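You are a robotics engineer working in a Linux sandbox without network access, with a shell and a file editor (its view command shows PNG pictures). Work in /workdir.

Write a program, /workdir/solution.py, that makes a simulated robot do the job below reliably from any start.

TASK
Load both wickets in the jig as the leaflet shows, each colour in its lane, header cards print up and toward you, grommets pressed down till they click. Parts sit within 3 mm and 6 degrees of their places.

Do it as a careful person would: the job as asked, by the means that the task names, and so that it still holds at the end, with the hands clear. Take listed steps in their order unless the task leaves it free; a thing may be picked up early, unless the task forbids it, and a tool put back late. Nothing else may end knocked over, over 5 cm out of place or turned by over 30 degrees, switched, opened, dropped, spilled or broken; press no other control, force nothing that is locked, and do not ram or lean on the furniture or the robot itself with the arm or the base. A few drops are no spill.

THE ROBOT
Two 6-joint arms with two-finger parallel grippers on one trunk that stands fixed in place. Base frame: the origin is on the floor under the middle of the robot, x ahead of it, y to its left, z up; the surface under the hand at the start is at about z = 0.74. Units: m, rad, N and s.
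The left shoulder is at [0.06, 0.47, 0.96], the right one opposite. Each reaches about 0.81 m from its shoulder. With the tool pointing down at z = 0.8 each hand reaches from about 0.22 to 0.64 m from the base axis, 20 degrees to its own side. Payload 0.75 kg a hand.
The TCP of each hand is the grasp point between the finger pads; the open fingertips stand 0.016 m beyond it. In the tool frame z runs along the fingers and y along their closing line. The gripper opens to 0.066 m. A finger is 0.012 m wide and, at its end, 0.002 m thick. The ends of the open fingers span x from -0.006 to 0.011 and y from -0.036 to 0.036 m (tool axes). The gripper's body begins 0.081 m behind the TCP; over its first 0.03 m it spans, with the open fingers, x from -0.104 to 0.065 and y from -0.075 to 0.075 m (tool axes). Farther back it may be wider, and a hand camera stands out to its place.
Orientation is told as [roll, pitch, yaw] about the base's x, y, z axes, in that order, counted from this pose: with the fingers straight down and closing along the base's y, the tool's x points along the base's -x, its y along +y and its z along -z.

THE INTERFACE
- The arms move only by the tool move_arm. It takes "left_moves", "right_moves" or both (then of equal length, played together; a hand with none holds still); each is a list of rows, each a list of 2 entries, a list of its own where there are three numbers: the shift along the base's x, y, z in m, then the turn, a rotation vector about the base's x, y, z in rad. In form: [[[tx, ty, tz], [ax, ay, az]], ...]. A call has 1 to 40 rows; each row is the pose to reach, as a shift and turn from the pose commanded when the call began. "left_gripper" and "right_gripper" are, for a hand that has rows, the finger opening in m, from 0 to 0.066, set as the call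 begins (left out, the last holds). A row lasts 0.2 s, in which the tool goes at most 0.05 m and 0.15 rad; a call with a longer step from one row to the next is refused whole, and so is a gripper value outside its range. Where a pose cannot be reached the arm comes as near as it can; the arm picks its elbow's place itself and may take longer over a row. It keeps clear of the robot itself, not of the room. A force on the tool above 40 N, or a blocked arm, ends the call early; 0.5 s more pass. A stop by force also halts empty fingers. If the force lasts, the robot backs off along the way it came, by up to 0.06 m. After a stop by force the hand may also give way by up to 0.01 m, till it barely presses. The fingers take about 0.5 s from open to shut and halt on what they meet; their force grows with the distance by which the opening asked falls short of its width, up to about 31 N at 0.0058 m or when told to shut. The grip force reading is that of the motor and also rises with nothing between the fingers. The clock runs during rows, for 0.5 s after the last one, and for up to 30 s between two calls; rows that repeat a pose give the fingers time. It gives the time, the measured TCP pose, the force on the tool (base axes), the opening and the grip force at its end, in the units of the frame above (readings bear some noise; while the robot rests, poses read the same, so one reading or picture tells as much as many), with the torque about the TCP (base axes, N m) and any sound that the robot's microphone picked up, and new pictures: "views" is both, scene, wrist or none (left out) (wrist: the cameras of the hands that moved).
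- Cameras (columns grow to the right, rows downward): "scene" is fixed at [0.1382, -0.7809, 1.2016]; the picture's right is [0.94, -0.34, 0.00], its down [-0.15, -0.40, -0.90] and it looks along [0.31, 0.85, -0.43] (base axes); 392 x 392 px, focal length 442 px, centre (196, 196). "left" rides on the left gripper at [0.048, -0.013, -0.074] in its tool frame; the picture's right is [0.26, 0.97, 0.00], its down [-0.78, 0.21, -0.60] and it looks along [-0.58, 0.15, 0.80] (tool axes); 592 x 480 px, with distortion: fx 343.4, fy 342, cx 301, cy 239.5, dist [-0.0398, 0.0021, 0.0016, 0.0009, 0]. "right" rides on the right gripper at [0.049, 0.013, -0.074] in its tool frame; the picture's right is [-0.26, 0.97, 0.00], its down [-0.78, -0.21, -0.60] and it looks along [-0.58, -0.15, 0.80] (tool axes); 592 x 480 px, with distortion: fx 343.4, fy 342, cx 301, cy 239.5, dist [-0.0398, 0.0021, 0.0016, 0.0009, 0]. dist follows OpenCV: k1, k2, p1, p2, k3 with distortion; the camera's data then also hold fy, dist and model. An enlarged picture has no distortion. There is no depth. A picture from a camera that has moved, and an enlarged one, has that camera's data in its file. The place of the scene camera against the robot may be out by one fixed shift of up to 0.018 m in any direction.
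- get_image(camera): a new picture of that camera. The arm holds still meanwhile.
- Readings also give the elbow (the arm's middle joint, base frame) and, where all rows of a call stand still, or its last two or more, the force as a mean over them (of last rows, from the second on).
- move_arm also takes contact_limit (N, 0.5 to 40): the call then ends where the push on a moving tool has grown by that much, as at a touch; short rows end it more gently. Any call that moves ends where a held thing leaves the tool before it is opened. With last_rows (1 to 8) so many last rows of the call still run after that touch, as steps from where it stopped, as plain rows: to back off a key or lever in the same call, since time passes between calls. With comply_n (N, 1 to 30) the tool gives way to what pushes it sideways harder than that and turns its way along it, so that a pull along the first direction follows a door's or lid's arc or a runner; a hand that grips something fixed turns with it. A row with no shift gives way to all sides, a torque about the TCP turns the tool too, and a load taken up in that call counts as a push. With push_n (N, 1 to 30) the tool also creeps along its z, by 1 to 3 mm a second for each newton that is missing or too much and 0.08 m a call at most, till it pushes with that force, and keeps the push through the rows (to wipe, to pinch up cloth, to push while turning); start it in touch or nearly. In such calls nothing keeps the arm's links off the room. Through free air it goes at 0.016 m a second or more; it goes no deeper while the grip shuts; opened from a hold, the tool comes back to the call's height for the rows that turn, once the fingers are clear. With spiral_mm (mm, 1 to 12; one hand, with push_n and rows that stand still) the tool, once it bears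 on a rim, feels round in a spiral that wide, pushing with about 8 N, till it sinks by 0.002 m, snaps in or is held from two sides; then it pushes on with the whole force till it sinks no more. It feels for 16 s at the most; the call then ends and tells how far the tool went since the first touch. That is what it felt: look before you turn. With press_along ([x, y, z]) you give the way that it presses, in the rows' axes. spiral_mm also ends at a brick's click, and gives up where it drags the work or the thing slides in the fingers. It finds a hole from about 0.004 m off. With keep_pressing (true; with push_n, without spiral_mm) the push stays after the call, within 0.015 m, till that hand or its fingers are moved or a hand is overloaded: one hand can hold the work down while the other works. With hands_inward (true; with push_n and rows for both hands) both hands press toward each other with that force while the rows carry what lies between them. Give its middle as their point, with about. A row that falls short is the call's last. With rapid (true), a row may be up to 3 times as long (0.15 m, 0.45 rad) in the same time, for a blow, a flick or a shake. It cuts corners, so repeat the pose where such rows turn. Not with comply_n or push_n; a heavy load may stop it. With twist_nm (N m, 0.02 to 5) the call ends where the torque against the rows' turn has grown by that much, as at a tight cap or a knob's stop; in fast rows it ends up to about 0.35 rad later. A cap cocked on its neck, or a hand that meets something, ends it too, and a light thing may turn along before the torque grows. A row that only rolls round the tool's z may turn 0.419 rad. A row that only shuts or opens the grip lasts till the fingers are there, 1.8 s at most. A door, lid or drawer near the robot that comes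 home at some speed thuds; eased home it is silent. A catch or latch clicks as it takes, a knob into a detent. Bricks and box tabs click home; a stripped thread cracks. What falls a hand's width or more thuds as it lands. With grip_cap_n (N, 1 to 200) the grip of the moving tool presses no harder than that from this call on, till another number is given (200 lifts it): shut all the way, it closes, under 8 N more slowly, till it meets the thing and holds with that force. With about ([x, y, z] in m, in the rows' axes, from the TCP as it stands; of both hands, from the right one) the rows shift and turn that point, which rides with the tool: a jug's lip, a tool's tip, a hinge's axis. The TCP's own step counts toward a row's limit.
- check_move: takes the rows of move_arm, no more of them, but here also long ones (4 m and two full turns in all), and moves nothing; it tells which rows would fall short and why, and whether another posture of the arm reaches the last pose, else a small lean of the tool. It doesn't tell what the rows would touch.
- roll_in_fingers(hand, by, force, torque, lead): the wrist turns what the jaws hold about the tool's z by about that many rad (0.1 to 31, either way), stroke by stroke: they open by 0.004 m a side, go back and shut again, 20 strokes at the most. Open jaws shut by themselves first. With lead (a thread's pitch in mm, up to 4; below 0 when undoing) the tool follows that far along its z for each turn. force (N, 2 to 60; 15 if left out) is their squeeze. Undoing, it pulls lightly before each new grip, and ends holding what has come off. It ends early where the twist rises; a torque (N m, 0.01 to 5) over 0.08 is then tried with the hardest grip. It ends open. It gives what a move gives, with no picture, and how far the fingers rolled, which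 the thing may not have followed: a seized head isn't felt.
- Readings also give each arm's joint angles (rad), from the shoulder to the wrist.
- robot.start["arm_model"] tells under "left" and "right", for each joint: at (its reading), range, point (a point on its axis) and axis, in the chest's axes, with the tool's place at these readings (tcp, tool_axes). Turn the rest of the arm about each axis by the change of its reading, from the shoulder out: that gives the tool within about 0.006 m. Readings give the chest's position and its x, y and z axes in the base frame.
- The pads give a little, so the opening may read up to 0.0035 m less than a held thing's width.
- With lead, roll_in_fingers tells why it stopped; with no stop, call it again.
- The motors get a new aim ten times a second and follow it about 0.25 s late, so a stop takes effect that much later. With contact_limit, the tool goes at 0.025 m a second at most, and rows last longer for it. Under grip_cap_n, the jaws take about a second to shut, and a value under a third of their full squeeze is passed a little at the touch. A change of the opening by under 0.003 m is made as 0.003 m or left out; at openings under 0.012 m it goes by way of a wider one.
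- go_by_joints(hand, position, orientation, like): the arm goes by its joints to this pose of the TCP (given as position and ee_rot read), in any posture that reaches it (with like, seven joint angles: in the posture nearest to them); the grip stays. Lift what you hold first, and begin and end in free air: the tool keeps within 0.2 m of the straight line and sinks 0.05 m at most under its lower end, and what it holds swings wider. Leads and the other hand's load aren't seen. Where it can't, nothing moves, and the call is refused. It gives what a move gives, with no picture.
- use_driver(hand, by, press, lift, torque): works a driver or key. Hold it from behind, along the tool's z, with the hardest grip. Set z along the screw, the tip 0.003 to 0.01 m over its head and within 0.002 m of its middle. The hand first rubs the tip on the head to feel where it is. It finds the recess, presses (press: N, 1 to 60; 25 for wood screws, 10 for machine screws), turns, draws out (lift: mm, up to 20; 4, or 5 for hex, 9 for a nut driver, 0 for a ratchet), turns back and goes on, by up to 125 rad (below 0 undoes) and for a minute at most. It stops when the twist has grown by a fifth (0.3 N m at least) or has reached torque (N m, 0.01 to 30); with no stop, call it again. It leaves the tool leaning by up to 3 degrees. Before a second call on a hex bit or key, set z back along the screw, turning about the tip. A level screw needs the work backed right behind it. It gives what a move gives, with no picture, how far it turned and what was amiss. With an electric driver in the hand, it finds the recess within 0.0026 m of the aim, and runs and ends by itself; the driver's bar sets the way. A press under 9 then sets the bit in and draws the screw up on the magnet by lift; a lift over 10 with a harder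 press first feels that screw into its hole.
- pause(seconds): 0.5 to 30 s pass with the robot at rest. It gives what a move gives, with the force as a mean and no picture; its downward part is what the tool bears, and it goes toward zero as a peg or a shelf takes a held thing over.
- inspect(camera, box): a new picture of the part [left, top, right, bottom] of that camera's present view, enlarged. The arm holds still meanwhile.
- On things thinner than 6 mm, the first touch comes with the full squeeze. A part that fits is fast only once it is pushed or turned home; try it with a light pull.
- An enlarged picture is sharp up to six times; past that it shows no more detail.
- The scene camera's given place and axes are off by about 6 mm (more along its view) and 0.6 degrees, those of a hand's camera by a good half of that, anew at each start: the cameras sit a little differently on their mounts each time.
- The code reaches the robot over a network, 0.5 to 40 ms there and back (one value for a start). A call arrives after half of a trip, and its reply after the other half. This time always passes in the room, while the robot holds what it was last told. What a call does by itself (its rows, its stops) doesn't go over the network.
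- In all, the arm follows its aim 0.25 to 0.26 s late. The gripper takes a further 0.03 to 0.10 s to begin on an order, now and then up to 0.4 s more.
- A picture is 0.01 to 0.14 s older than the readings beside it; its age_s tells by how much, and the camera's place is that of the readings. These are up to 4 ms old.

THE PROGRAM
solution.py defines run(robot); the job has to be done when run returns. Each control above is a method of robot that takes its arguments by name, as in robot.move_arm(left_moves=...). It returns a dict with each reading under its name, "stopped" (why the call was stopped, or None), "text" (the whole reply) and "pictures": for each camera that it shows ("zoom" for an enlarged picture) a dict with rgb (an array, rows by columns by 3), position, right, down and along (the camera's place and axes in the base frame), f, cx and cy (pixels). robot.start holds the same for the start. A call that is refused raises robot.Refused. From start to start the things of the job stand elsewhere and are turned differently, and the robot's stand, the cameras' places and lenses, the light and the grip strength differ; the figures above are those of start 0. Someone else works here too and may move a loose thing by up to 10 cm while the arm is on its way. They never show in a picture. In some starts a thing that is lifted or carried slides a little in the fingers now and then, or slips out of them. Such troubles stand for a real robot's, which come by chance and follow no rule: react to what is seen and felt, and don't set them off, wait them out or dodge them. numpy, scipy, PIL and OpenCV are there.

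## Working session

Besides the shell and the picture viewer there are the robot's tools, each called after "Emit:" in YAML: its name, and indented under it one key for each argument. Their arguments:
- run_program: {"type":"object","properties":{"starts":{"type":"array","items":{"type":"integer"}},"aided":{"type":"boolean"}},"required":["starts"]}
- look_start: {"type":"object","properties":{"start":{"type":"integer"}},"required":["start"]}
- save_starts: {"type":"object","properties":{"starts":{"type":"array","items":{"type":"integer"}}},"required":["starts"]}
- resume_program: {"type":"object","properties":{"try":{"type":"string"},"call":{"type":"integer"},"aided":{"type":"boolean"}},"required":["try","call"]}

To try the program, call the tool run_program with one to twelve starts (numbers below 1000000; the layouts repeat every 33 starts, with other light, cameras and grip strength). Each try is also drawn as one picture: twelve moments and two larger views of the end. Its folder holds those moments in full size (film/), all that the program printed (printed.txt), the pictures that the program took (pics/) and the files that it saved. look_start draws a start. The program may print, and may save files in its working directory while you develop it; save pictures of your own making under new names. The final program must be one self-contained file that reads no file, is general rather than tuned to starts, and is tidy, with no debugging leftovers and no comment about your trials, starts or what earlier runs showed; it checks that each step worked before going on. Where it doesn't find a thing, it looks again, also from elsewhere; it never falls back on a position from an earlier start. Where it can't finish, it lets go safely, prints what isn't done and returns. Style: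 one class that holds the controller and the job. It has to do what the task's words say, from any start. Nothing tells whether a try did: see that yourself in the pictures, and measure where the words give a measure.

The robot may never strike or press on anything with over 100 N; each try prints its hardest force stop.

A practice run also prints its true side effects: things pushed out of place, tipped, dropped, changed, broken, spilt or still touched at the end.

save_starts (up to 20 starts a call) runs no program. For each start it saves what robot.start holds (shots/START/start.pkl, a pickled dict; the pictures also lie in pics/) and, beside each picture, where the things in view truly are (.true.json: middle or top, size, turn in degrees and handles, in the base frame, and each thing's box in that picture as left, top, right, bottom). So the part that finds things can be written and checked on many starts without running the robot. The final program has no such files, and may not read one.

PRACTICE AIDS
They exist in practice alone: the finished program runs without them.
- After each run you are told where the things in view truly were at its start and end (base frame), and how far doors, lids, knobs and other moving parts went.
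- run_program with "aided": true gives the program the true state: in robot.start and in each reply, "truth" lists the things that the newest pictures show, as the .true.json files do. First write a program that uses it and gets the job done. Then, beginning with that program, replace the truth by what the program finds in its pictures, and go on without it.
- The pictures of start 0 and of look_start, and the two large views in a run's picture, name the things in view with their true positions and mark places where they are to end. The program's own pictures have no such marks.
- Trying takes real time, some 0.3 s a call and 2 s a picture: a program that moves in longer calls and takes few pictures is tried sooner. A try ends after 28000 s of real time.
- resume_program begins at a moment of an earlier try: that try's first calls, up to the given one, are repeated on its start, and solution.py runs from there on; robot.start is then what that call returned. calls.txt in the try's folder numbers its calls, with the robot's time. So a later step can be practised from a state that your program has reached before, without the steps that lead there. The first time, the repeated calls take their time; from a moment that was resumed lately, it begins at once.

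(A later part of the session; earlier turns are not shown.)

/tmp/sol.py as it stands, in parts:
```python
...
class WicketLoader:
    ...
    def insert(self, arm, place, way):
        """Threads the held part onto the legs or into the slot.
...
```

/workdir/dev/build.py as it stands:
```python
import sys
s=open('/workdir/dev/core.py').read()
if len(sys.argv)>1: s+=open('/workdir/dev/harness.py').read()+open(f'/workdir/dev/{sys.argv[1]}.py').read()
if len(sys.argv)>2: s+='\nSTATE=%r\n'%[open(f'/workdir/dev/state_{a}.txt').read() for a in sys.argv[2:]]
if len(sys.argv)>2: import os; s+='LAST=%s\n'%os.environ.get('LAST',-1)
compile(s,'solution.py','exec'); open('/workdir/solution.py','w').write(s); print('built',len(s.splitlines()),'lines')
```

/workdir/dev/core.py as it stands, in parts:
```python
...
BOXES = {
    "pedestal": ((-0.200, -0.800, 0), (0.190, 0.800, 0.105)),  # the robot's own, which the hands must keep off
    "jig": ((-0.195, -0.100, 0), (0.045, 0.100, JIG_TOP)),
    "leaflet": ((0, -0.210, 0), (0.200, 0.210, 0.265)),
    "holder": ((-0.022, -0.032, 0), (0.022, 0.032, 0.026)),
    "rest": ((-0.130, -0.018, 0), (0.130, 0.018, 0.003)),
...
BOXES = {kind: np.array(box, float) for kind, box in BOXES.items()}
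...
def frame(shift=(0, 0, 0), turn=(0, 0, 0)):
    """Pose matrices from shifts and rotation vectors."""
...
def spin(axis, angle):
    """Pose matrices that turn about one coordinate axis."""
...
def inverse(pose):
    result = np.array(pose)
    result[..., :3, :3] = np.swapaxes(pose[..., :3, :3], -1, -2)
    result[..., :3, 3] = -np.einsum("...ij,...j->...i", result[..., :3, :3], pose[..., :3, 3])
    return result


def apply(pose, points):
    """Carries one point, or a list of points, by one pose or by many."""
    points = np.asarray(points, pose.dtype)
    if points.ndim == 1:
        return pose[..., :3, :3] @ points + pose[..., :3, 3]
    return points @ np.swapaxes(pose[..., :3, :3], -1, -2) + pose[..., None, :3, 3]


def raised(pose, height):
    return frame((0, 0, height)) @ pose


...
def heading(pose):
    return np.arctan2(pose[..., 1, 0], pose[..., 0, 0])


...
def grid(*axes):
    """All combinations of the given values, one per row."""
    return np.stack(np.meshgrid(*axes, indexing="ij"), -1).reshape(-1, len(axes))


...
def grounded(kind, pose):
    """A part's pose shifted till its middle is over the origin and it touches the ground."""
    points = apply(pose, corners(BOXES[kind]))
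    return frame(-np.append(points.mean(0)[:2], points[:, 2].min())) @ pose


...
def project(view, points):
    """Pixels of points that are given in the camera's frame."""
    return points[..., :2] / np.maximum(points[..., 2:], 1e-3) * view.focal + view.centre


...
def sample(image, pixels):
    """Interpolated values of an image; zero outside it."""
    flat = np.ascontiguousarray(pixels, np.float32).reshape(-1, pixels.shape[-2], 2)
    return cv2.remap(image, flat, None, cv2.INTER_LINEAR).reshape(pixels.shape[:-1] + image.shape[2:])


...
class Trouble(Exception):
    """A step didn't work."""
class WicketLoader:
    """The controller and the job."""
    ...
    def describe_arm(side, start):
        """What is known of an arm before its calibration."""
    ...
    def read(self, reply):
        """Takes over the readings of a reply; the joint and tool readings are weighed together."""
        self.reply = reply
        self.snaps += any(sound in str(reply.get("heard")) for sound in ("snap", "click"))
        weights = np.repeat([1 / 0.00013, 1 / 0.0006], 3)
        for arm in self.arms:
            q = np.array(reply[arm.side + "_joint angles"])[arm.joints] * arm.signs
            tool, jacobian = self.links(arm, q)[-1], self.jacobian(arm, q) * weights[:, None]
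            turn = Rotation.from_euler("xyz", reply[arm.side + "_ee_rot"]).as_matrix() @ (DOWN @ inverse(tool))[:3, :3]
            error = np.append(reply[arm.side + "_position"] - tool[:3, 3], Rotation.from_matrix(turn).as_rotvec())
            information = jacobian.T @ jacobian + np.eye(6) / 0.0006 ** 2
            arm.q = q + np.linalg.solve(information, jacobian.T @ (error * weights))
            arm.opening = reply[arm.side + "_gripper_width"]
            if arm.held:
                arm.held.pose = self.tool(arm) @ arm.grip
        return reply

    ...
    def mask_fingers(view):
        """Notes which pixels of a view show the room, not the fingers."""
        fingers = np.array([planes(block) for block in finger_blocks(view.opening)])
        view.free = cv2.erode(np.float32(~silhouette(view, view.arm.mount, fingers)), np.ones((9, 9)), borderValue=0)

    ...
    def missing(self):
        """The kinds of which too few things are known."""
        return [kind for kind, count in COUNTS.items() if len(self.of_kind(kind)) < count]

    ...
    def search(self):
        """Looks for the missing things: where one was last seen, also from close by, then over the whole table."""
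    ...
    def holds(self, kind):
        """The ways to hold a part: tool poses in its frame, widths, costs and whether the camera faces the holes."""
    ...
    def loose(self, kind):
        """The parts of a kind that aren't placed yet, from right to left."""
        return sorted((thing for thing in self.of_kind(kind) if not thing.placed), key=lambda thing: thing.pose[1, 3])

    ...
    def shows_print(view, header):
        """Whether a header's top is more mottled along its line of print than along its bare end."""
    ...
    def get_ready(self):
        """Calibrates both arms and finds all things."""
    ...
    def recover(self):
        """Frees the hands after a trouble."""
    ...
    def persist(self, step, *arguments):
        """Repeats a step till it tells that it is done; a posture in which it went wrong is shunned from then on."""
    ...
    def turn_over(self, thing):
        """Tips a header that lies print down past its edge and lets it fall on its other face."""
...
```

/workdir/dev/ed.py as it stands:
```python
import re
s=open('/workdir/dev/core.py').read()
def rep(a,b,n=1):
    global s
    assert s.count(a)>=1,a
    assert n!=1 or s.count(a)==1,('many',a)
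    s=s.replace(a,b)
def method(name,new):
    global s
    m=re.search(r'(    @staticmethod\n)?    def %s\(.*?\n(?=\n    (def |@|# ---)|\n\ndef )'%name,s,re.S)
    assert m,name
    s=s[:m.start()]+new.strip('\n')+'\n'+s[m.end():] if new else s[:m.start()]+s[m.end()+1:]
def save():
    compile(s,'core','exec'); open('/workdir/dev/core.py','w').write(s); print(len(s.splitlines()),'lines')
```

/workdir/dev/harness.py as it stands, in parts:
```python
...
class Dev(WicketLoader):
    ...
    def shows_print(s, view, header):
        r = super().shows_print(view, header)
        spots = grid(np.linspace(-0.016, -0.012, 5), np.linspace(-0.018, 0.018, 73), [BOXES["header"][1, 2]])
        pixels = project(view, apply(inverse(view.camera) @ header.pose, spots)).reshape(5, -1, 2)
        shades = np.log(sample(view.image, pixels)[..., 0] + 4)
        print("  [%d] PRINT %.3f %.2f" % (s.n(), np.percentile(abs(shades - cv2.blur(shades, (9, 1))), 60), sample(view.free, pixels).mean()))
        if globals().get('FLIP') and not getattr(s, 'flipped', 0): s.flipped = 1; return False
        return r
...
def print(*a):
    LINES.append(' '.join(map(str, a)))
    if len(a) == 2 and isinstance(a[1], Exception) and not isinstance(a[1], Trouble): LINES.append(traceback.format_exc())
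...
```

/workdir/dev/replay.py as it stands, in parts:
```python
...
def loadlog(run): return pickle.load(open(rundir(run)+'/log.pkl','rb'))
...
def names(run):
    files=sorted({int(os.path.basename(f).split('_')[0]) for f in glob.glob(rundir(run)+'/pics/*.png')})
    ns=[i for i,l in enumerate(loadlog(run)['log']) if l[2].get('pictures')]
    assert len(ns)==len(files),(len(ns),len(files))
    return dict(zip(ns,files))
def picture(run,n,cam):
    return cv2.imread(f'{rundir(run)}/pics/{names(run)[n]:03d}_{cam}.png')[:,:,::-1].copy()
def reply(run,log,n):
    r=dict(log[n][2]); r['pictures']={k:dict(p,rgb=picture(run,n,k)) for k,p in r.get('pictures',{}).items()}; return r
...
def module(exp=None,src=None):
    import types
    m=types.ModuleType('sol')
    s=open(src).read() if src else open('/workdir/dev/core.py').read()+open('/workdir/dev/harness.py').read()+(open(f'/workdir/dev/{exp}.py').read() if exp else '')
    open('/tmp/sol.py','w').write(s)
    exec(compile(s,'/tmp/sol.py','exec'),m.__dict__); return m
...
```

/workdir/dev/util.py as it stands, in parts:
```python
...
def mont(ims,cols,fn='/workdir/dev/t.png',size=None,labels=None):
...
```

```bash
cd /workdir; tail -42 runs/067_start25/dev.txt | cut -c1-190; for s in 12 15 18 19 27 29 31; do echo "== $s"; grep -E "Trouble|lower x" runs/067_start$s/dev.txt | grep -v dropped | cut -c1-170; done
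```

```text
  [562] FOUND blue [-77.  51.  51.] y-0 t0 true[-0. -0.  0.] y0 t0
[562] PICK pink r c3.0 y-0 l-10 at(-77,0,5)
  [598] thread x13 (-1.1 0.2 -4.8)
  [598] DROP B pink [ -0.7 -51.5  81.5]
Trouble: dropped
  [609] best_fit pink 14s #289 0.98 0.41 0.98 0.41 0.98 0.41 0.23 0.43 0.84 0.50 0.39 0.37 0.42 0.50 0.30 0.21 -> 0.98
  [615] best_fit pink 20s #305 0.99 0.59 0.99 0.59 1.00 0.59 0.58 1.00 0.39 0.41 0.61 0.61 0.47 0.38 -> 1.00
  [615] FOUND pink [-78. -51.  51.] y0 t0 true[-0.  0.  0.] y0 t0
[615] PICK head l c2.7 y-0 l20 at(-1,0,-0)
  [622] PRINT 0.095 1.00
  [638] DROP A header [ 4.5 50.  98. ]
Trouble: dropped
  [649] best_fit header 16s #327 0.82 0.80 0.70 0.62 0.58 0.79 0.63 0.85 0.49 0.49 -> 0.85
  [655] best_fit header 6s #337 0.43 0.61 0.57 0.44 0.43 0.65 0.90 0.73 -> 0.90
  [655] FOUND header [-7. 50. 78.] y-0 t66 true[-0. -0. -0.] y0 t66
[655] PICK head r c7.1 y-0 l-30 at(-1,0,1) VIA(-110,-195,0,-24)
  [662] PRINT 0.052 0.87
  [671] put_down (-109.6 -194.6 0.0|0.0 0.0 -24.3)
[691] PICK head r c2.6 y-0 l25 at(-1,0,0)
  [695] PRINT 0.172 1.00
  [731] thread x23 (-0.5 -1.1 -6.8)
  [743] seated [-0.3  0.6 -0.2] s0.83 true[0. 0. 0.] y0 t0 
[743] PICK head r c1.0 y-0 l10 at(-1,0,-1)
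  [747] PRINT 0.157 1.00
  [762] DROP D header [ -8.1 -51.2  99.1]
Trouble: dropped
  [773] best_fit header 9s #370 0.96 0.48 0.96 0.45 0.99 0.57 0.92 0.57 -> 0.92
  [779] best_fit header 5s #378 0.89 0.59 0.94 0.60 0.86 0.61 0.95 0.58 -> 0.95
  [779] FOUND header [-14. -51.  75.] y0 t49 true[0. 0. 0.] y0 t48
[779] PICK head r c3.5 y-0 l-5 at(-1,0,-2)
  [783] PRINT 0.009 0.51
Trouble: a header lies print down
[783] PICK AGAIN header
  [800] put_down (-173.4 -197.1 40.9|122.1 -45.1 87.3)
Trouble: the header isn't where it was
  [818] best_fit header 10s #398 0.74 0.69 0.55 0.55 0.33 0.33 0.00 0.00 0.00 0.00 0.24 0.24 0.00 0.00 0.00 0.00 
  [824] best_fit header 6s #414 0.00 0.00 0.00 0.00 0.19 0.19 0.19 0.19 0.19 0.19 0.19 0.18 
  [830] best_fit header 7s #426 0.79 0.74 0.51 0.45 0.14 0.14 0.16 0.18 0.10 0.14 0.13 0.14 
  [836] best_fit header 9s #438 0.76 0.65 0.46 0.40 0.80 0.88 0.08 0.11 0.19 0.32 0.24 0.29 0.37 0.51 0.00 0.12 -> 0.51
  [843] best_fit header 4s #454 0.00 0.43 0.28 0.35 1.00 0.57 0.36 0.61 0.45 0.35 -> 0.61
  [850] best_fit header 5s #464 0.00 0.00 0.00 0.00 0.07 0.08 0.06 0.07 0.04 0.04 
Trouble: no header was found
== 12
Trouble: the left arm was stopped: stopped in row 7 (left hand): the held thing left the tool; the commanded pose is now the measured one
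== 15
Trouble: the backing isn't where it was
== 18
Trouble: the right arm was stopped: stopped in row 7 (right hand): the held thing left the tool; the commanded pose is now the measured one
== 19
== 27
== 29
== 31
```

View /workdir/runs/067_start25/film.png

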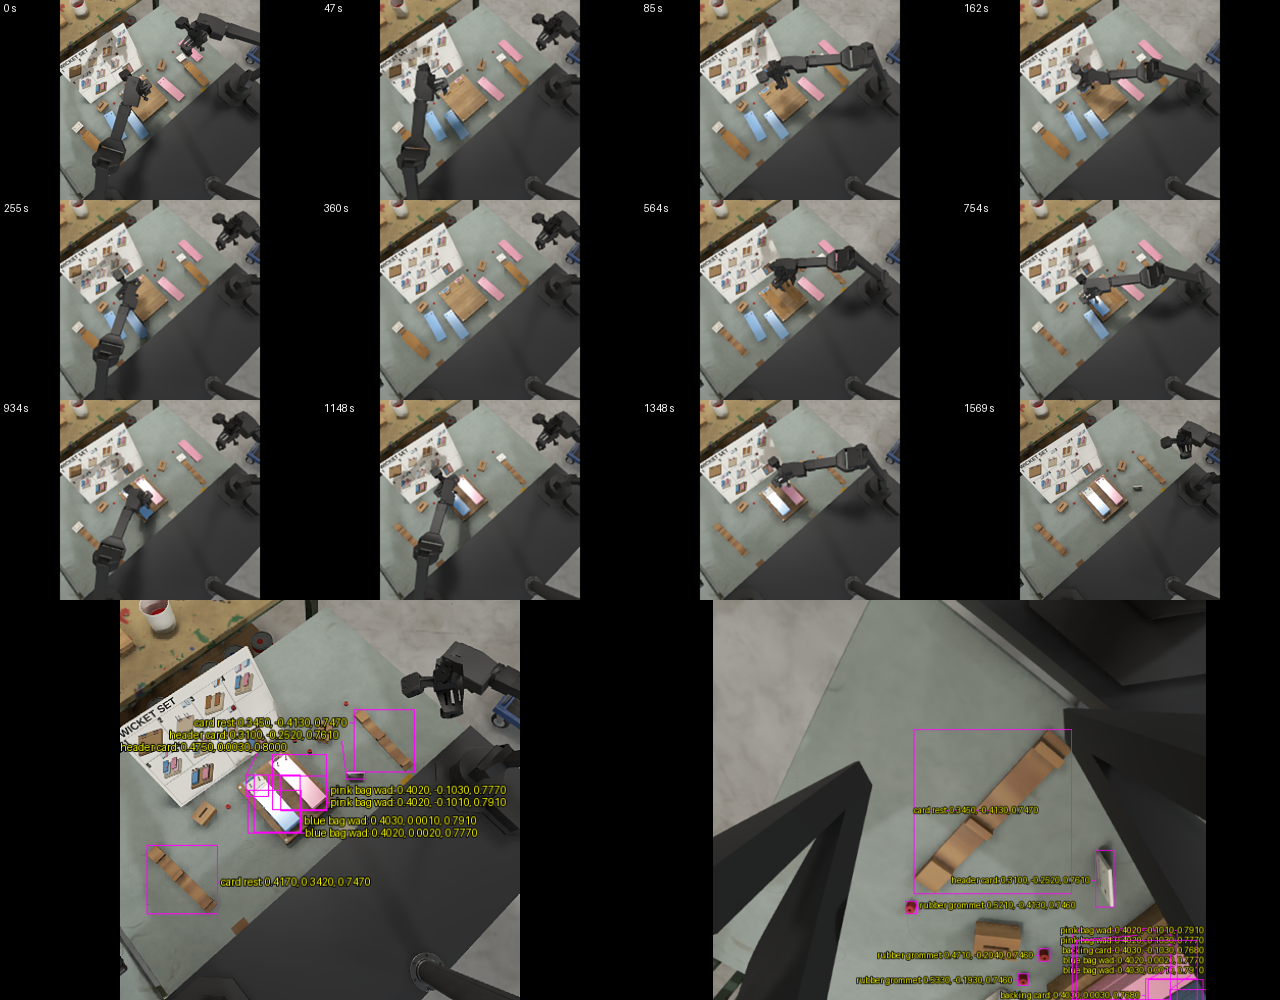

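```bash
cd /workdir; cat dev/lseq.py; python - <<'EOF'
import sys; sys.path.insert(0,'/workdir/dev')
from replay import *
run='067_start25'; D=loadlog(run); ns=[n for n in names(run) if 780<=n<=826]; print(ns)
ims=[picture(run,n,list(D['log'][n][2]['pictures'])[0]) for n in ns]
mont(ims[:12],4,fn='/workdir/dev/t.png',size=(370,300),labels=[str(n) for n in ns[:12]])
EOF
```

```text
import sys; sys.path.insert(0,'/workdir/dev')
from replay import *
ims=[];W=int(os.environ.get('W',6)); s=float(os.environ.get('S',.36))
for a in sys.argv[1:]:
    if '_' in a: run=a; continue
    N=names(run); lo,hi=map(int,a.split('-')) if '-' in a else (int(a),int(a))
    for n in [n for n in N if lo<=n<=hi]:
        cam=list(loadlog(run)['log'][n][2]['pictures'])[0]
        im=cv2.resize(picture(run,n,cam)[...,::-1],(int(592*s),int(480*s)),interpolation=cv2.INTER_AREA); cv2.putText(im,'%s:%d%s'%(run[-2:],n,cam[0]),(2,14),0,.5,(0,255,255),1); ims.append(im)
while len(ims)%W: ims.append(0*ims[0])
cv2.imwrite('/workdir/dev/t.png',np.vstack([np.hstack(ims[i:i+W]) for i in range(0,len(ims),W)])); print(len(ims))
[782, 783, 787, 788, 800, 803, 812, 814, 816, 818, 820, 822, 824, 826]
```

View /workdir/dev/t.png

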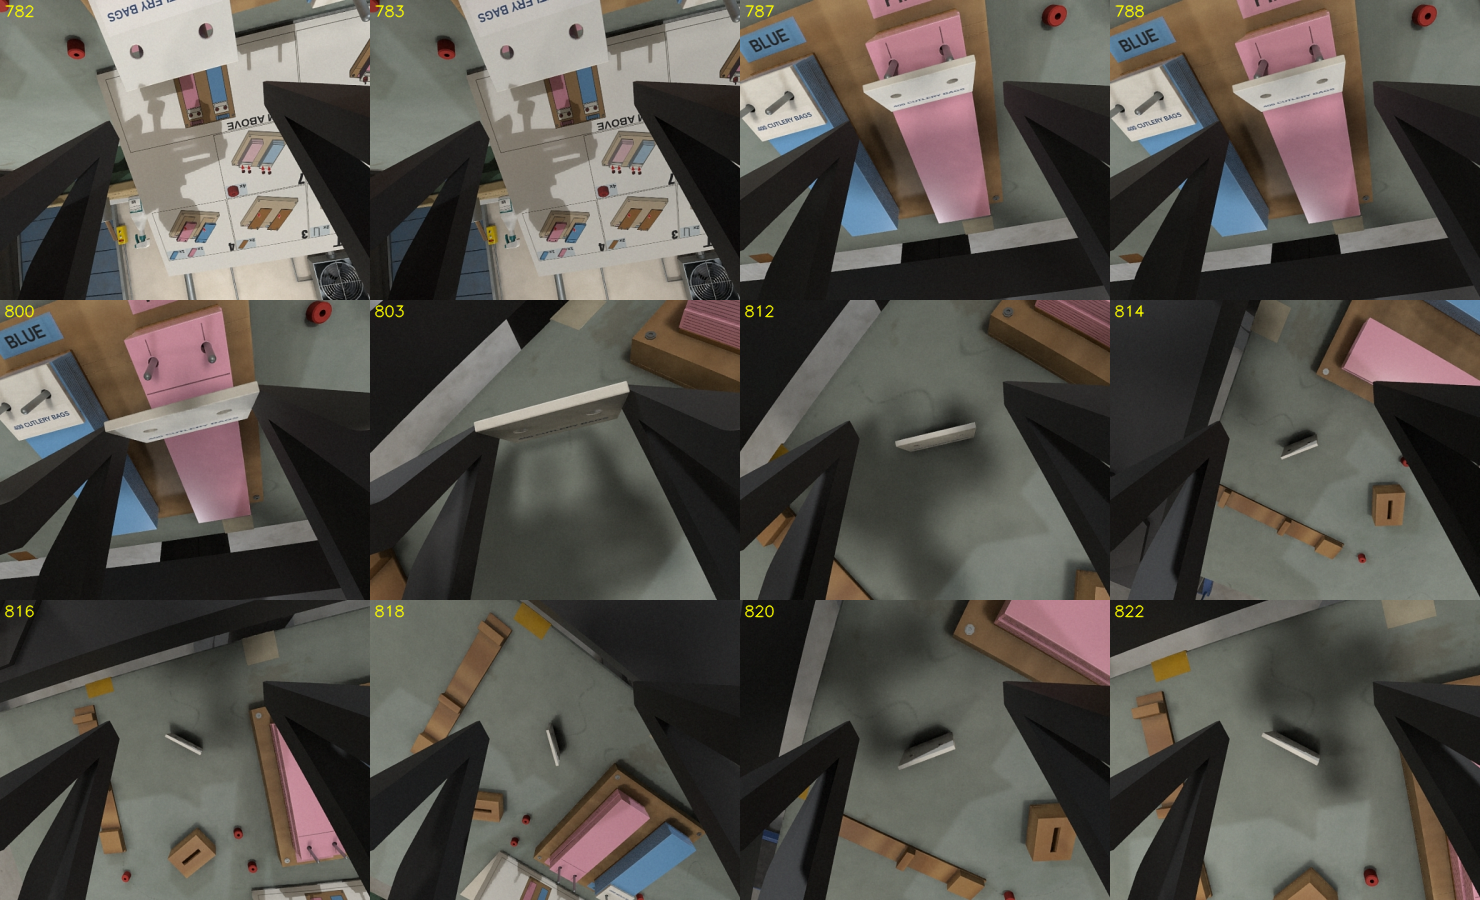

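```bash
cd /workdir; grep -h -A9 "PICK AGAIN header" runs/*/dev.txt | grep -E "put_down|Trouble|FOUND|PRINT|^--" | cut -c1-130 | head -70; echo; grep -h "PRINT" runs/0[4-6]*/dev.txt | awk '{print $3,$4}' | sort -k2,2n | head -24 | tr '\n' ';'; echo;  grep -h "PRINT" runs/0[4-6]*/dev.txt | awk '{print $3,$4}' | sort -k1,1n | head -24 | tr '\n' ';'
```

```text
  [707] put_down (-122.2 201.5 0.0|0.0 0.0 -55.0)
  [738] put_down (-119.1 195.8 0.0|0.0 0.0 -58.5)
  [762] put_down (-103.1 209.6 0.0|0.0 0.0 3.9)
  [792] put_down (-130.6 196.8 45.3|-124.3 -51.1 -79.8)
Trouble: the left arm was stopped: stopped in row 23 (left hand): the held thing left the tool; the commanded pose is now the meas
  [795] put_down (-160.8 221.9 0.0|0.0 0.0 17.4)
Trouble: the header isn't where it was
  [817] FOUND header [-138.  168.    2.] y-33 t1 true[-0.  0.  0.] y-34 t0
--
  [624] put_down (-103.0 191.5 0.0|0.0 0.0 -5.5)
  [656] put_down (-140.0 201.0 45.3|-106.1 -71.4 -68.1)
Trouble: the header isn't where it was
  [682] FOUND header [-134.  215.    2.] y68 t1 true[-1.  0.  0.] y248 t180
   PRINT 0.0046160705 1.0
Trouble: a header lies print down
Trouble: the left arm was stopped: stopped in row 8 (left hand): the held thing left the tool; the commanded pose is now the measu
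  [717] FOUND header [-131.  217.    2.] y68 t1 true[-1.  0. -0.] y247 t180
   PRINT 0.0050794603 1.0
Trouble: a header lies print down
  [735] put_down (-151.1 216.8 0.0|0.0 0.0 -61.7)
  [761] put_down (-139.7 216.5 0.0|0.0 0.0 -50.5)
  [793] put_down (-127.7 226.1 0.0|0.0 0.0 -15.5)
  [822] put_down (-128.4 213.5 0.0|0.0 0.0 -29.0)
  [849] put_down (-124.7 223.4 0.0|0.0 0.0 -44.6)
  [882] put_down (-122.2 204.3 0.0|0.0 0.0 -14.1)
--
  [609] PRINT 0.100 1.00
  [634] PRINT 0.165 1.00
--
  [630] PRINT 0.074 1.00
  [652] PRINT 0.117 1.00
  [662] put_down (-181.5 -162.3 0.0|0.0 0.0 -45.8)
  [679] PRINT 0.071 1.00
--
  [749] PRINT 0.054 1.00
--
  [13] put_down (-102.1 196.8 40.9|-115.1 -53.9 -82.3)
Trouble: the header isn't where it was
  [38] FOUND header [-91. 210.   2.] y50 t0 true[-1. -1.  0.] y50 t0
  [42] PRINT 0.157 1.00
--
  [609] PRINT 0.121 1.00
--
  [773] PRINT 0.076 1.00
  [793] PRINT 0.079 1.00
Trouble: dropped
--
  [760] PRINT 0.056 1.00
  [787] PRINT 0.170 1.00
Trouble: dropped
  [817] FOUND header [-37. -54.  60.] y1 t0 true[ 0. -0.  0.] y1 t0
--
  [727] PRINT 0.005 1.00
Trouble: a header lies print down
  [763] PRINT 0.085 1.00
  [779] put_down (-165.4 -178.1 0.0|0.0 0.0 -53.5)
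  [796] PRINT 0.107 1.00
Trouble: dropped
--
  [859] PRINT 0.061 1.00
--
  [753] put_down (-218.3 256.4 40.9|-142.3 -10.3 -101.7)
Trouble: the header isn't where it was
  [780] FOUND header [-200.  259.    2.] y8 t1 true[-1. -1.  0.] y188 t180
  [784] PRINT 0.005 1.00
Trouble: a header lies print down
  [799] put_down (-125.2 194.0 40.9|-102.5 -67.2 -73.3)
Trouble: the header isn't where it was
  [826] FOUND header [-118.  208.    2.] y65 t1 true[-1. -0.  0.] y65 t0
  [830] PRINT 0.168 1.00

0.009 0.51;0.010 0.54;0.031 0.67;0.011 0.74;0.009 0.85;0.052 0.87;0.048 0.94;0.005 1.00;0.005 1.00;0.006 1.00;0.006 1.00;0.016 1.00;0.020 1.00;0.023 1.00;0.030 1.00;0.032 1.00;0.032 1.00;0.039 1.00;0.040 1.00;0.043 1.00;0.047 1.00;0.048 1.00;0.048 1.00;0.052 1.00;
0.005 1.00;0.005 1.00;0.006 1.00;0.006 1.00;0.009 0.51;0.009 0.85;0.010 0.54;0.011 0.74;0.016 1.00;0.020 1.00;0.023 1.00;0.030 1.00;0.031 0.67;0.032 1.00;0.032 1.00;0.039 1.00;0.040 1.00;0.043 1.00;0.047 1.00;0.048 0.94;0.048 1.00;0.048 1.00;0.052 0.87;0.052 1.00;
```

```bash
cd /workdir; cat > /tmp/fix.py <<'EOF'
import sys; sys.path.insert(0,'/workdir/dev')
import ed
from ed import rep, save
rep('''            shades = np.log(sample(view.image, pixels)[..., 0] + 4)
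            return np.percentile(abs(shades - cv2.blur(shades, (9, 1))), 60)
''','''            shades, shown = np.log(sample(view.image, pixels)[..., 0] + 4), sample(view.free, pixels) > 0.9
            if shown.mean() < 0.2:
                raise Trouble("a header's face doesn't show")
            return np.percentile(abs(shades - cv2.blur(shades, (9, 1)))[shown], 60)
''')
rep('''        spots = np.concatenate([raised(spots, height) @ grounded(kind, spin(1, tilt))
                                for height, tilt in product((0.015, 0.04), (1.9, -1.9))])
''','''        spots = np.concatenate([raised(spots, height) for height in (0.015, 0.04)]) @ grounded(kind, spin(1, -1.9))
        holds.poses = frame((-0.007, 0, 0)) @ holds.poses  # pinched below its middle, it topples the right way
''')
save()
EOF
python /tmp/fix.py; grep -l FLIP dev/e*.py; cat dev/e9.py | head -30
cat > dev/t27.py <<'EOF'
import sys,re; sys.path.insert(0,'/workdir/dev')
from replay import *
m=module(src='/workdir/dev/core.py'); ims=[]; lab=[]
for d in sorted(glob.glob('/workdir/runs/0[4-6]*')):
    if not os.path.exists(d+'/dev.txt'): continue
    run=os.path.basename(d)
    for n,v,fr in re.findall(r'\[(\d+)\] PRINT (\S+) (\S+)',open(d+'/dev.txt').read()):
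        if float(fr)>0.99 and float(v)>0.033: continue
        n=int(n); D=loadlog(run); f=[f for f in D['fits'] if f['kind']=='header' and f['views'] and f['views'][0][0]==n]
        if not f: continue
        f=f[-1]; _,side,cam,focal,centre=f['views'][0]
        try: arm=m.WicketLoader.describe_arm(side,reply(run,D['log'],0))
        except KeyError: continue
        im=cv2.remap(picture(run,n,side).astype('f4'),*arm.rectify,cv2.INTER_CUBIC,borderMode=cv2.BORDER_REPLICATE)
        view=m.Record(arm=arm,opening=D['log'][n][2][side+'_gripper_width'],image=cv2.GaussianBlur(im,(0,0),.7),focal=focal,centre=centre,camera=cam); m.WicketLoader.mask_fingers(view)
        try: r=m.WicketLoader.shows_print(view,m.Record(pose=f['pose']))
        except m.Trouble: r='hidden'
        T=[t for t in D['log'][n][2].get('truth') or [] if 'header' in t['name']]
        print(run,n,v,fr,r,[round(t['tilt']) for t in T]); ims.append(np.clip(im,0,255).astype('u1')); lab.append('%s %d %s'%(run,n,r))
mont(ims[:20],5,fn='/workdir/dev/t.png',size=(296,240),labels=lab[:20])
EOF
python dev/t27.py
```

```text
2002 lines
dev/e7.py
VERBOSE = ()
class Enough(BaseException): pass
def experiment(job):
    job.verbose = False; old = job.recover; job.patience = 40; first = sum(bool(p.thing) for p in job.places)
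    def recover():
        if sum('SHOVE' in x or x.startswith('Trouble') for x in LINES) > 9 or job.places[LAST].thing: raise Enough
        old()
    job.recover = recover
    with suppress(Enough): job.run()
    job.robot.get_image(camera='scene')
062_start143 683 0.030 1.00 True [0, 0]
062_start149 610 0.032 1.00 True [0, 0]
065_start17 727 0.005 1.00 False [0, 0]
065_start2 739 0.011 0.74 False [61, 0]
065_start2 784 0.005 1.00 False [180, 0]
065_start2 954 0.016 1.00 True [0, 0]
065_start3 993 0.006 1.00 False [0, 0]
065_start5 1017 0.006 1.00 False [0, 0]
066_start1 713 0.009 0.85 True [57, 0]
066_start15 1061 0.032 1.00 True [67, 0]
066_start25 780 0.031 0.67 True [68, 0]
066_start25 903 0.010 0.54 True [0, 47]
067_start12 677 0.020 1.00 True [54, 0]
067_start15 605 0.023 1.00 True [67, 0]
067_start19 775 0.048 0.94 True [0, 54]
067_start25 662 0.052 0.87 True [66, 0]
067_start25 783 0.009 0.51 True [0, 48]
```

View /workdir/dev/t.png

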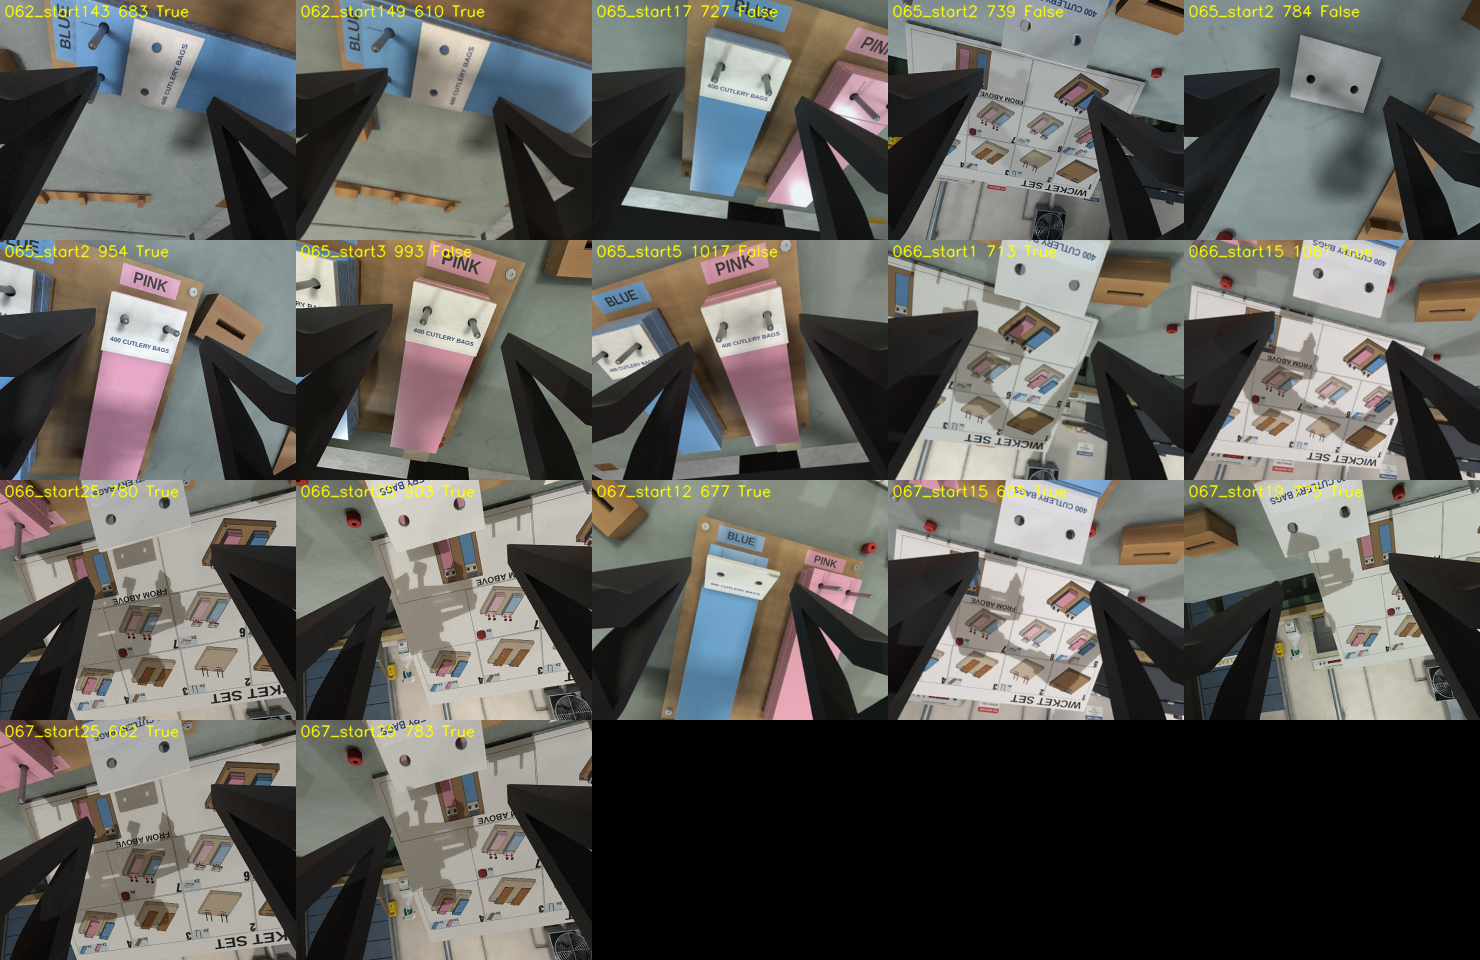

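```bash
cd /workdir; cat > dev/t28.py <<'EOF'
import sys,re; sys.path.insert(0,'/workdir/dev')
from replay import *
m=module(src='/workdir/dev/core.py')
for d in sorted(glob.glob('/workdir/runs/0[3-6]*')):
    if not os.path.exists(d+'/dev.txt'): continue
    run=os.path.basename(d); txt=open(d+'/dev.txt').read()
    ev=re.findall(r'\[(\d+)\] PRINT (\S+) (\S+)',txt)
    D=loadlog(run) if 'PRINT' in txt else None
    if D and not ev:
        ev=[(f['views'][0][0],0,1) for f in D['fits'] if f['kind']=='header' and len(f['views'])==1 and any('header' in t['name'] and t['tilt']>170 for t in D['log'][f['views'][0][0]][2].get('truth') or []) and f['support']>.7 and f['pose'][2,3]<.004]
    for n,v,fr in ev:
        if float(fr)>0.99 and float(v)>0.033: continue
        n=int(n); f=[f for f in D['fits'] if f['kind']=='header' and f['views'] and f['views'][0][0]==n]
        if not f: continue
        f=f[-1]; _,side,cam,focal,centre=f['views'][0]
        try: arm=m.WicketLoader.describe_arm(side,reply(run,D['log'],0))
        except KeyError: continue
        im=cv2.remap(picture(run,n,side).astype('f4'),*arm.rectify,cv2.INTER_CUBIC,borderMode=cv2.BORDER_REPLICATE)
        view=m.Record(arm=arm,opening=D['log'][n][2][side+'_gripper_width'],image=cv2.GaussianBlur(im,(0,0),.7),focal=focal,centre=centre,camera=cam); m.WicketLoader.mask_fingers(view)
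        def mottle(x):
            spots = m.grid(x + np.linspace(-0.002, 0.002, 5), np.linspace(-0.018, 0.018, 73), [0.004])
            pixels = m.project(view, m.apply(m.inverse(view.camera) @ f['pose'], spots)).reshape(5, -1, 2)
            shades, shown = np.log(m.sample(view.image, pixels)[..., 0] + 4), m.sample(view.free, pixels) > 0.9
            return np.percentile(abs(shades - cv2.blur(shades, (9, 1)))[shown], 60) if shown.mean()>.2 else np.nan
        T=[t for t in D['log'][n][2].get('truth') or [] if 'header' in t['name']]
        print(run,n,'s%.2f'%f['support'],' '.join('%.3f'%mottle(x) for x in(-.020,-.018,-.016,-.014,-.012,-.010,-.008)),'| %.3f'%mottle(.009),[round(t['tilt']) for t in T],(f['pose'][:3,3]*1e3).round(),'%.0f'%np.degrees(m.heading(f['pose'])))
EOF
python dev/t28.py; cat dev/e7.py
```

```text
034_start2 685 s0.91 0.004 0.004 0.004 0.004 0.005 0.005 0.005 | 0.005 [180, 0] [-132.  220.   -1.] 68
034_start2 686 s0.90 0.003 0.004 0.004 0.005 0.005 0.005 0.005 | 0.005 [180, 0] [-132.  220.   -1.] 68
034_start2 690 s1.00 0.005 0.005 0.006 0.005 0.006 0.005 0.005 | 0.004 [180, 0] [-132.  219.   -1.] 68
034_start2 691 s1.00 0.006 0.005 0.005 0.005 0.005 0.005 0.005 | 0.004 [180, 0] [-132.  219.   -1.] 68
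034_start2 720 s0.86 0.006 0.005 0.005 0.005 0.005 0.005 0.005 | 0.005 [180, 0] [-129.  221.   -1.] 68
034_start2 721 s0.92 0.006 0.005 0.005 0.005 0.005 0.005 0.005 | 0.004 [180, 0] [-129.  221.   -1.] 68
034_start2 724 s1.00 0.003 0.003 0.003 0.003 0.004 0.004 0.005 | 0.005 [180, 0] [-129.  222.   -1.] 67
034_start2 726 s1.00 0.003 0.003 0.003 0.003 0.003 0.003 0.004 | 0.005 [180, 0] [-129.  222.   -1.] 67
034_start2 747 s1.00 0.005 0.005 0.005 0.005 0.005 0.004 0.005 | 0.003 [180, 0] [-151.  217.   -1.] -62
034_start2 750 s1.00 0.006 0.006 0.006 0.006 0.006 0.006 0.006 | 0.005 [180, 0] [-152.  217.   -1.] -62
034_start2 751 s1.00 0.005 0.006 0.006 0.006 0.005 0.006 0.005 | 0.005 [180, 0] [-151.  217.   -1.] -62
034_start2 777 s1.00 0.005 0.005 0.005 0.005 0.005 0.004 0.005 | 0.004 [180, 0] [-139.  217.   -1.] -51
034_start2 780 s1.00 0.006 0.006 0.006 0.006 0.006 0.006 0.005 | 0.004 [180, 0] [-139.  216.   -1.] -50
034_start2 781 s0.99 0.007 0.006 0.007 0.007 0.007 0.006 0.006 | 0.005 [180, 0] [-140.  216.   -1.] -51
034_start2 807 s1.00 0.004 0.004 0.004 0.004 0.004 0.004 0.004 | 0.004 [180, 0] [-128.  227.   -1.] -15
034_start2 810 s1.00 0.004 0.005 0.005 0.005 0.006 0.006 0.007 | 0.008 [180, 0] [-128.  226.   -1.] -15
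034_start2 811 s1.00 0.005 0.005 0.005 0.005 0.005 0.006 0.007 | 0.009 [180, 0] [-128.  226.   -1.] -15
034_start2 834 s1.00 0.004 0.005 0.005 0.005 0.004 0.004 0.004 | 0.004 [180, 0] [-129.  214.   -1.] -29
034_start2 837 s1.00 0.006 0.006 0.007 0.007 0.008 0.008 0.007 | 0.006 [180, 0] [-129.  214.   -1.] -29
034_start2 838 s1.00 0.006 0.006 0.006 0.007 0.007 0.008 0.008 | 0.005 [180, 0] [-129.  214.   -1.] -29
034_start2 866 s1.00 0.004 0.004 0.004 0.004 0.004 0.004 0.004 | 0.003 [180, 0] [-125.  223.   -1.] -45
034_start2 869 s1.00 0.008 0.009 0.008 0.008 0.007 0.006 0.006 | 0.004 [180, 0] [-125.  223.   -1.] -45
034_start2 870 s1.00 0.007 0.008 0.008 0.007 0.006 0.006 0.005 | 0.004 [180, 0] [-125.  223.   -1.] -44
034_start2 893 s1.00 0.005 0.004 0.004 0.004 0.004 0.004 0.004 | 0.004 [180, 0] [-122.  204.   -1.] -14
062_start143 683 s0.93 0.008 0.029 0.095 0.030 0.008 0.008 0.007 | 0.009 [0, 0] [-34.  53.  57.] -0
062_start149 610 s0.83 0.005 0.022 0.064 0.032 0.006 0.005 0.005 | 0.005 [0, 0] [-35.  52.  57.] 1
065_start17 727 s0.75 0.040 0.097 0.067 0.005 0.005 0.007 0.008 | 0.007 [0, 0] [ 0. 51. 58.] -1
065_start2 739 s0.89 nan 0.170 0.171 0.010 0.005 0.005 0.005 | 0.005 [61, 0] [-5. 49. 81.] -1
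065_start2 784 s1.00 0.005 0.005 0.005 0.005 0.005 0.005 0.005 | 0.006 [180, 0] [-195.  259.   -1.] 8
065_start2 954 s0.75 0.005 0.095 0.136 0.016 0.004 0.006 0.009 | 0.004 [0, 0] [ -0. -51.  58.] 0
065_start3 993 s0.77 0.052 0.154 0.100 0.006 0.005 0.007 0.011 | 0.006 [0, 0] [  2. -52.  59.] -0
065_start5 1017 s0.74 0.026 0.107 0.079 0.006 0.006 0.007 0.009 | 0.004 [0, 0] [  1. -53.  58.] 0
066_start1 713 s0.94 0.006 0.126 0.136 0.008 0.004 0.003 0.003 | 0.003 [57, 0] [-5. 55. 80.] 1
066_start15 1061 s0.77 0.003 0.041 0.123 0.032 0.003 0.002 0.002 | 0.002 [67, 0] [-3. 50. 82.] -0
066_start25 780 s0.75 nan 0.155 0.183 0.022 0.006 0.005 0.005 | 0.005 [68, 0] [-3. 51. 81.] 1
066_start25 903 s0.97 nan nan 0.199 0.028 0.005 0.004 0.004 | 0.004 [0, 47] [-10. -50.  76.] 0
067_start12 677 s0.81 0.003 0.040 0.061 0.020 0.002 0.002 0.002 | 0.002 [54, 0] [-7. 50. 78.] 0
067_start15 605 s0.79 0.003 0.025 0.123 0.023 0.002 0.002 0.002 | 0.002 [67, 0] [-4. 52. 82.] -1
067_start19 775 s0.91 0.003 0.086 0.189 0.044 0.004 0.002 0.002 | 0.004 [0, 54] [ -7. -53.  79.] 0
067_start25 662 s0.77 0.005 0.109 0.156 0.039 0.006 0.005 0.005 | 0.005 [66, 0] [-4. 50. 81.] 0
067_start25 783 s0.99 nan nan 0.177 0.016 0.005 0.004 0.004 | 0.005 [0, 48] [ -9. -51.  77.] 0
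VERBOSE = ()
FLIP = True
class Enough(BaseException): pass
def experiment(job):
    job.verbose = False; old = job.recover; job.patience = 25
    r = np.random.default_rng(int(1e4 * abs(job.robot.start['left_position'][0])))
    job.drops = {int(r.integers(0, 2)): [r.uniform(.1, .9)], int(r.integers(2, 8)): [r.uniform(.1, .9)], int(r.integers(10, 14)): [r.uniform(.1, .9)]}
    def recover():
        if sum('SHOVE' in x or x.startswith('Trouble') for x in LINES) > 16: raise Enough
        old()
    job.recover = recover
    with suppress(Enough): job.run()
    job.robot.get_image(camera='scene')
```

```bash
cd /workdir; sed -e 's/if float(fr)>0.99 and float(v)>0.033: continue/pass/' -e "s/for x in(-.020,-.018,-.016,-.014,-.012,-.010,-.008)/for x in(-.018,-.0165,-.015,-.014)/" dev/t28.py > dev/t29.py; python dev/t29.py > /tmp/pr.txt; wc -l /tmp/pr.txt; grep -v "180, 0\]\|, 180\]" /tmp/pr.txt | sort -k5,5n | head -12;  echo; sort -k9,9nr /tmp/pr.txt | head -12; echo;  grep "180, 0\]\|, 180\]" /tmp/pr.txt | sort -k5,5nr | head -5
```

```text
296 /tmp/pr.txt
067_start12 677 s0.81 0.040 0.059 0.042 0.020 | 0.002 [54, 0] [-7. 50. 78.] 0
035_start13 558 s0.98 0.016 0.068 0.087 0.058 | 0.005 [0, 0] [ 19. 326.  14.] -3
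062_start149 708 s0.94 0.016 0.069 0.094 0.072 | 0.009 [0, 0] [  31. -335.   13.] 3
058_start116 557 s0.80 0.008 0.070 0.084 0.059 | 0.002 [0, 0] [ 80. 361.  14.] -6
057_start70 553 s0.80 0.010 0.072 0.086 0.057 | 0.003 [0, 0] [  -4. -310.   13.] 13
067_start12 792 s0.84 0.014 0.072 0.077 0.055 | 0.008 [0, 0] [-18. -49.  58.] 1
036_start22 872 s0.81 0.029 0.075 0.064 0.034 | 0.003 [0, 0] [-249. -271.    0.] -56
050_start58 597 s0.99 0.010 0.075 0.096 0.068 | 0.005 [0, 0] [ -25. -369.   13.] -3
050_start60 679 s0.81 0.009 0.076 0.097 0.066 | 0.003 [0, 0] [  44. -369.   13.] -4
057_start76 499 s0.99 0.015 0.076 0.099 0.068 | 0.003 [0, 0] [ 34. 364.  14.] 1
058_start116 638 s0.77 0.015 0.076 0.089 0.071 | 0.001 [0, 0] [-183. -178.   -1.] -66
058_start119 556 s0.97 0.011 0.076 0.108 0.070 | 0.003 [0] [ 31. 342.  12.] -6

065_start17 859 s0.92 0.011 0.086 0.105 0.061 | 0.025 [0, 0] [ -1. -52.  57.] 1
066_start22 915 s0.91 0.007 0.109 0.125 0.066 | 0.016 [0, 0] [ -2. -52.  58.] 1
065_start3 897 s0.74 0.010 0.158 0.158 0.150 | 0.015 [0, 0] [ 0. 53. 56.] 0
035_start13 635 s0.82 0.027 0.085 0.103 0.062 | 0.012 [0, 0] [-191. -180.   -1.] -17
036_start30 575 s0.98 0.019 0.144 0.172 0.116 | 0.011 [0, 0] [  10. -329.   13.] 4
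058_start112 621 s0.98 0.020 0.117 0.143 0.089 | 0.011 [0, 0] [  25. -345.   14.] -0
058_start118 623 s0.98 0.026 0.169 0.196 0.119 | 0.010 [0, 0] [  86. -343.   13.] -3
065_start17 763 s0.85 0.017 0.095 0.121 0.085 | 0.010 [0, 0] [  32. -335.   14.] 3
034_start2 811 s1.00 0.005 0.005 0.005 0.005 | 0.009 [180, 0] [-128.  226.   -1.] -15
057_start79 642 s0.98 0.014 0.178 0.209 0.119 | 0.009 [0, 0] [  26. -345.   14.] -0
058_start112 657 s0.89 0.025 0.110 0.132 0.098 | 0.009 [0, 0] [-190. -185.   -1.] -15
058_start117 585 s0.99 0.018 0.106 0.148 0.108 | 0.009 [0, 0] [ 148. -357.   12.] 5

034_start2 869 s1.00 0.009 0.008 0.008 0.008 | 0.004 [180, 0] [-125.  223.   -1.] -45
034_start2 870 s1.00 0.008 0.008 0.008 0.007 | 0.004 [180, 0] [-125.  223.   -1.] -44
034_start2 837 s1.00 0.006 0.007 0.007 0.007 | 0.006 [180, 0] [-129.  214.   -1.] -29
034_start2 750 s1.00 0.006 0.006 0.006 0.006 | 0.005 [180, 0] [-152.  217.   -1.] -62
034_start2 780 s1.00 0.006 0.006 0.006 0.006 | 0.004 [180, 0] [-139.  216.   -1.] -50
```

```bash
cd /workdir; cat > /tmp/fix.py <<'EOF'
import sys; sys.path.insert(0,'/workdir/dev')
import ed
from ed import rep, save, method
method('shows_print','''
    @staticmethod
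    def shows_print(view, header):
        """Whether a header's top is mottled along its line of print."""
        spots = grid(np.linspace(-0.018, -0.014, 5), np.linspace(-0.018, 0.018, 73), [BOXES["header"][1, 2]])
        pixels = project(view, apply(inverse(view.camera) @ header.pose, spots)).reshape(5, -1, 2)
        shades, shown = np.log(sample(view.image, pixels)[..., 0] + 4), sample(view.free, pixels) > 0.9
        if shown.mean() < 0.2:
            raise Trouble("a header's face doesn't show")
        return np.percentile(abs(shades - cv2.blur(shades, (9, 1)))[shown], 60) > 0.022
''')
save()
EOF
python /tmp/fix.py; grep -n -A12 "def shows_print" dev/core.py; sed -i 's/np.linspace(-0.016, -0.012, 5)/np.linspace(-0.018, -0.014, 5)/' dev/harness.py; python dev/t27.py | awk '{print $5}' | sort | uniq -c
cat > dev/e15.py <<'EOF'
VERBOSE = ()
class Enough(BaseException): pass
def experiment(job):
    """turn the headers over again and again"""
    job.verbose = False; job.patience = 30
    job.get_ready(); job.at = 8
    for n in range(8):
        def step():
            things = job.loose('header'); thing = ([t for t in things if t.astray] or things)[0] if n % 4 else ([t for t in things if not t.astray] or things)[0]
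            thing.blank = True; before = len(LINES)
            try: job.turn_over(thing)
            except Trouble as t: print('Trouble:', t)
            return any('put_down' in x and '|0.0 0.0' not in x for x in LINES[before:])
        job.persist(step); job.recover(); job.search()
        if job.missing(): break
    job.robot.get_image(camera='scene')
EOF
python dev/build.py e15
```

```text
1999 lines
1489:    def shows_print(view, header):
1490-        """Whether a header's top is mottled along its line of print."""
1491-        spots = grid(np.linspace(-0.018, -0.014, 5), np.linspace(-0.018, 0.018, 73), [BOXES["header"][1, 2]])
1492-        pixels = project(view, apply(inverse(view.camera) @ header.pose, spots)).reshape(5, -1, 2)
1493-        shades, shown = np.log(sample(view.image, pixels)[..., 0] + 4), sample(view.free, pixels) > 0.9
1494-        if shown.mean() < 0.2:
1495-            raise Trouble("a header's face doesn't show")
1496-        return np.percentile(abs(shades - cv2.blur(shades, (9, 1)))[shown], 60) > 0.022
1497-
1498-    def reach(self, route):
1499-        """Measures a part from close by and brings the fingers to its hold, but no deeper than what lies under them."""
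1500-        arm, thing, hold = route.arm, route.thing, route.hold
1501-        if route.cost == np.inf:
      1 False
     16 True
built 2162 lines
```

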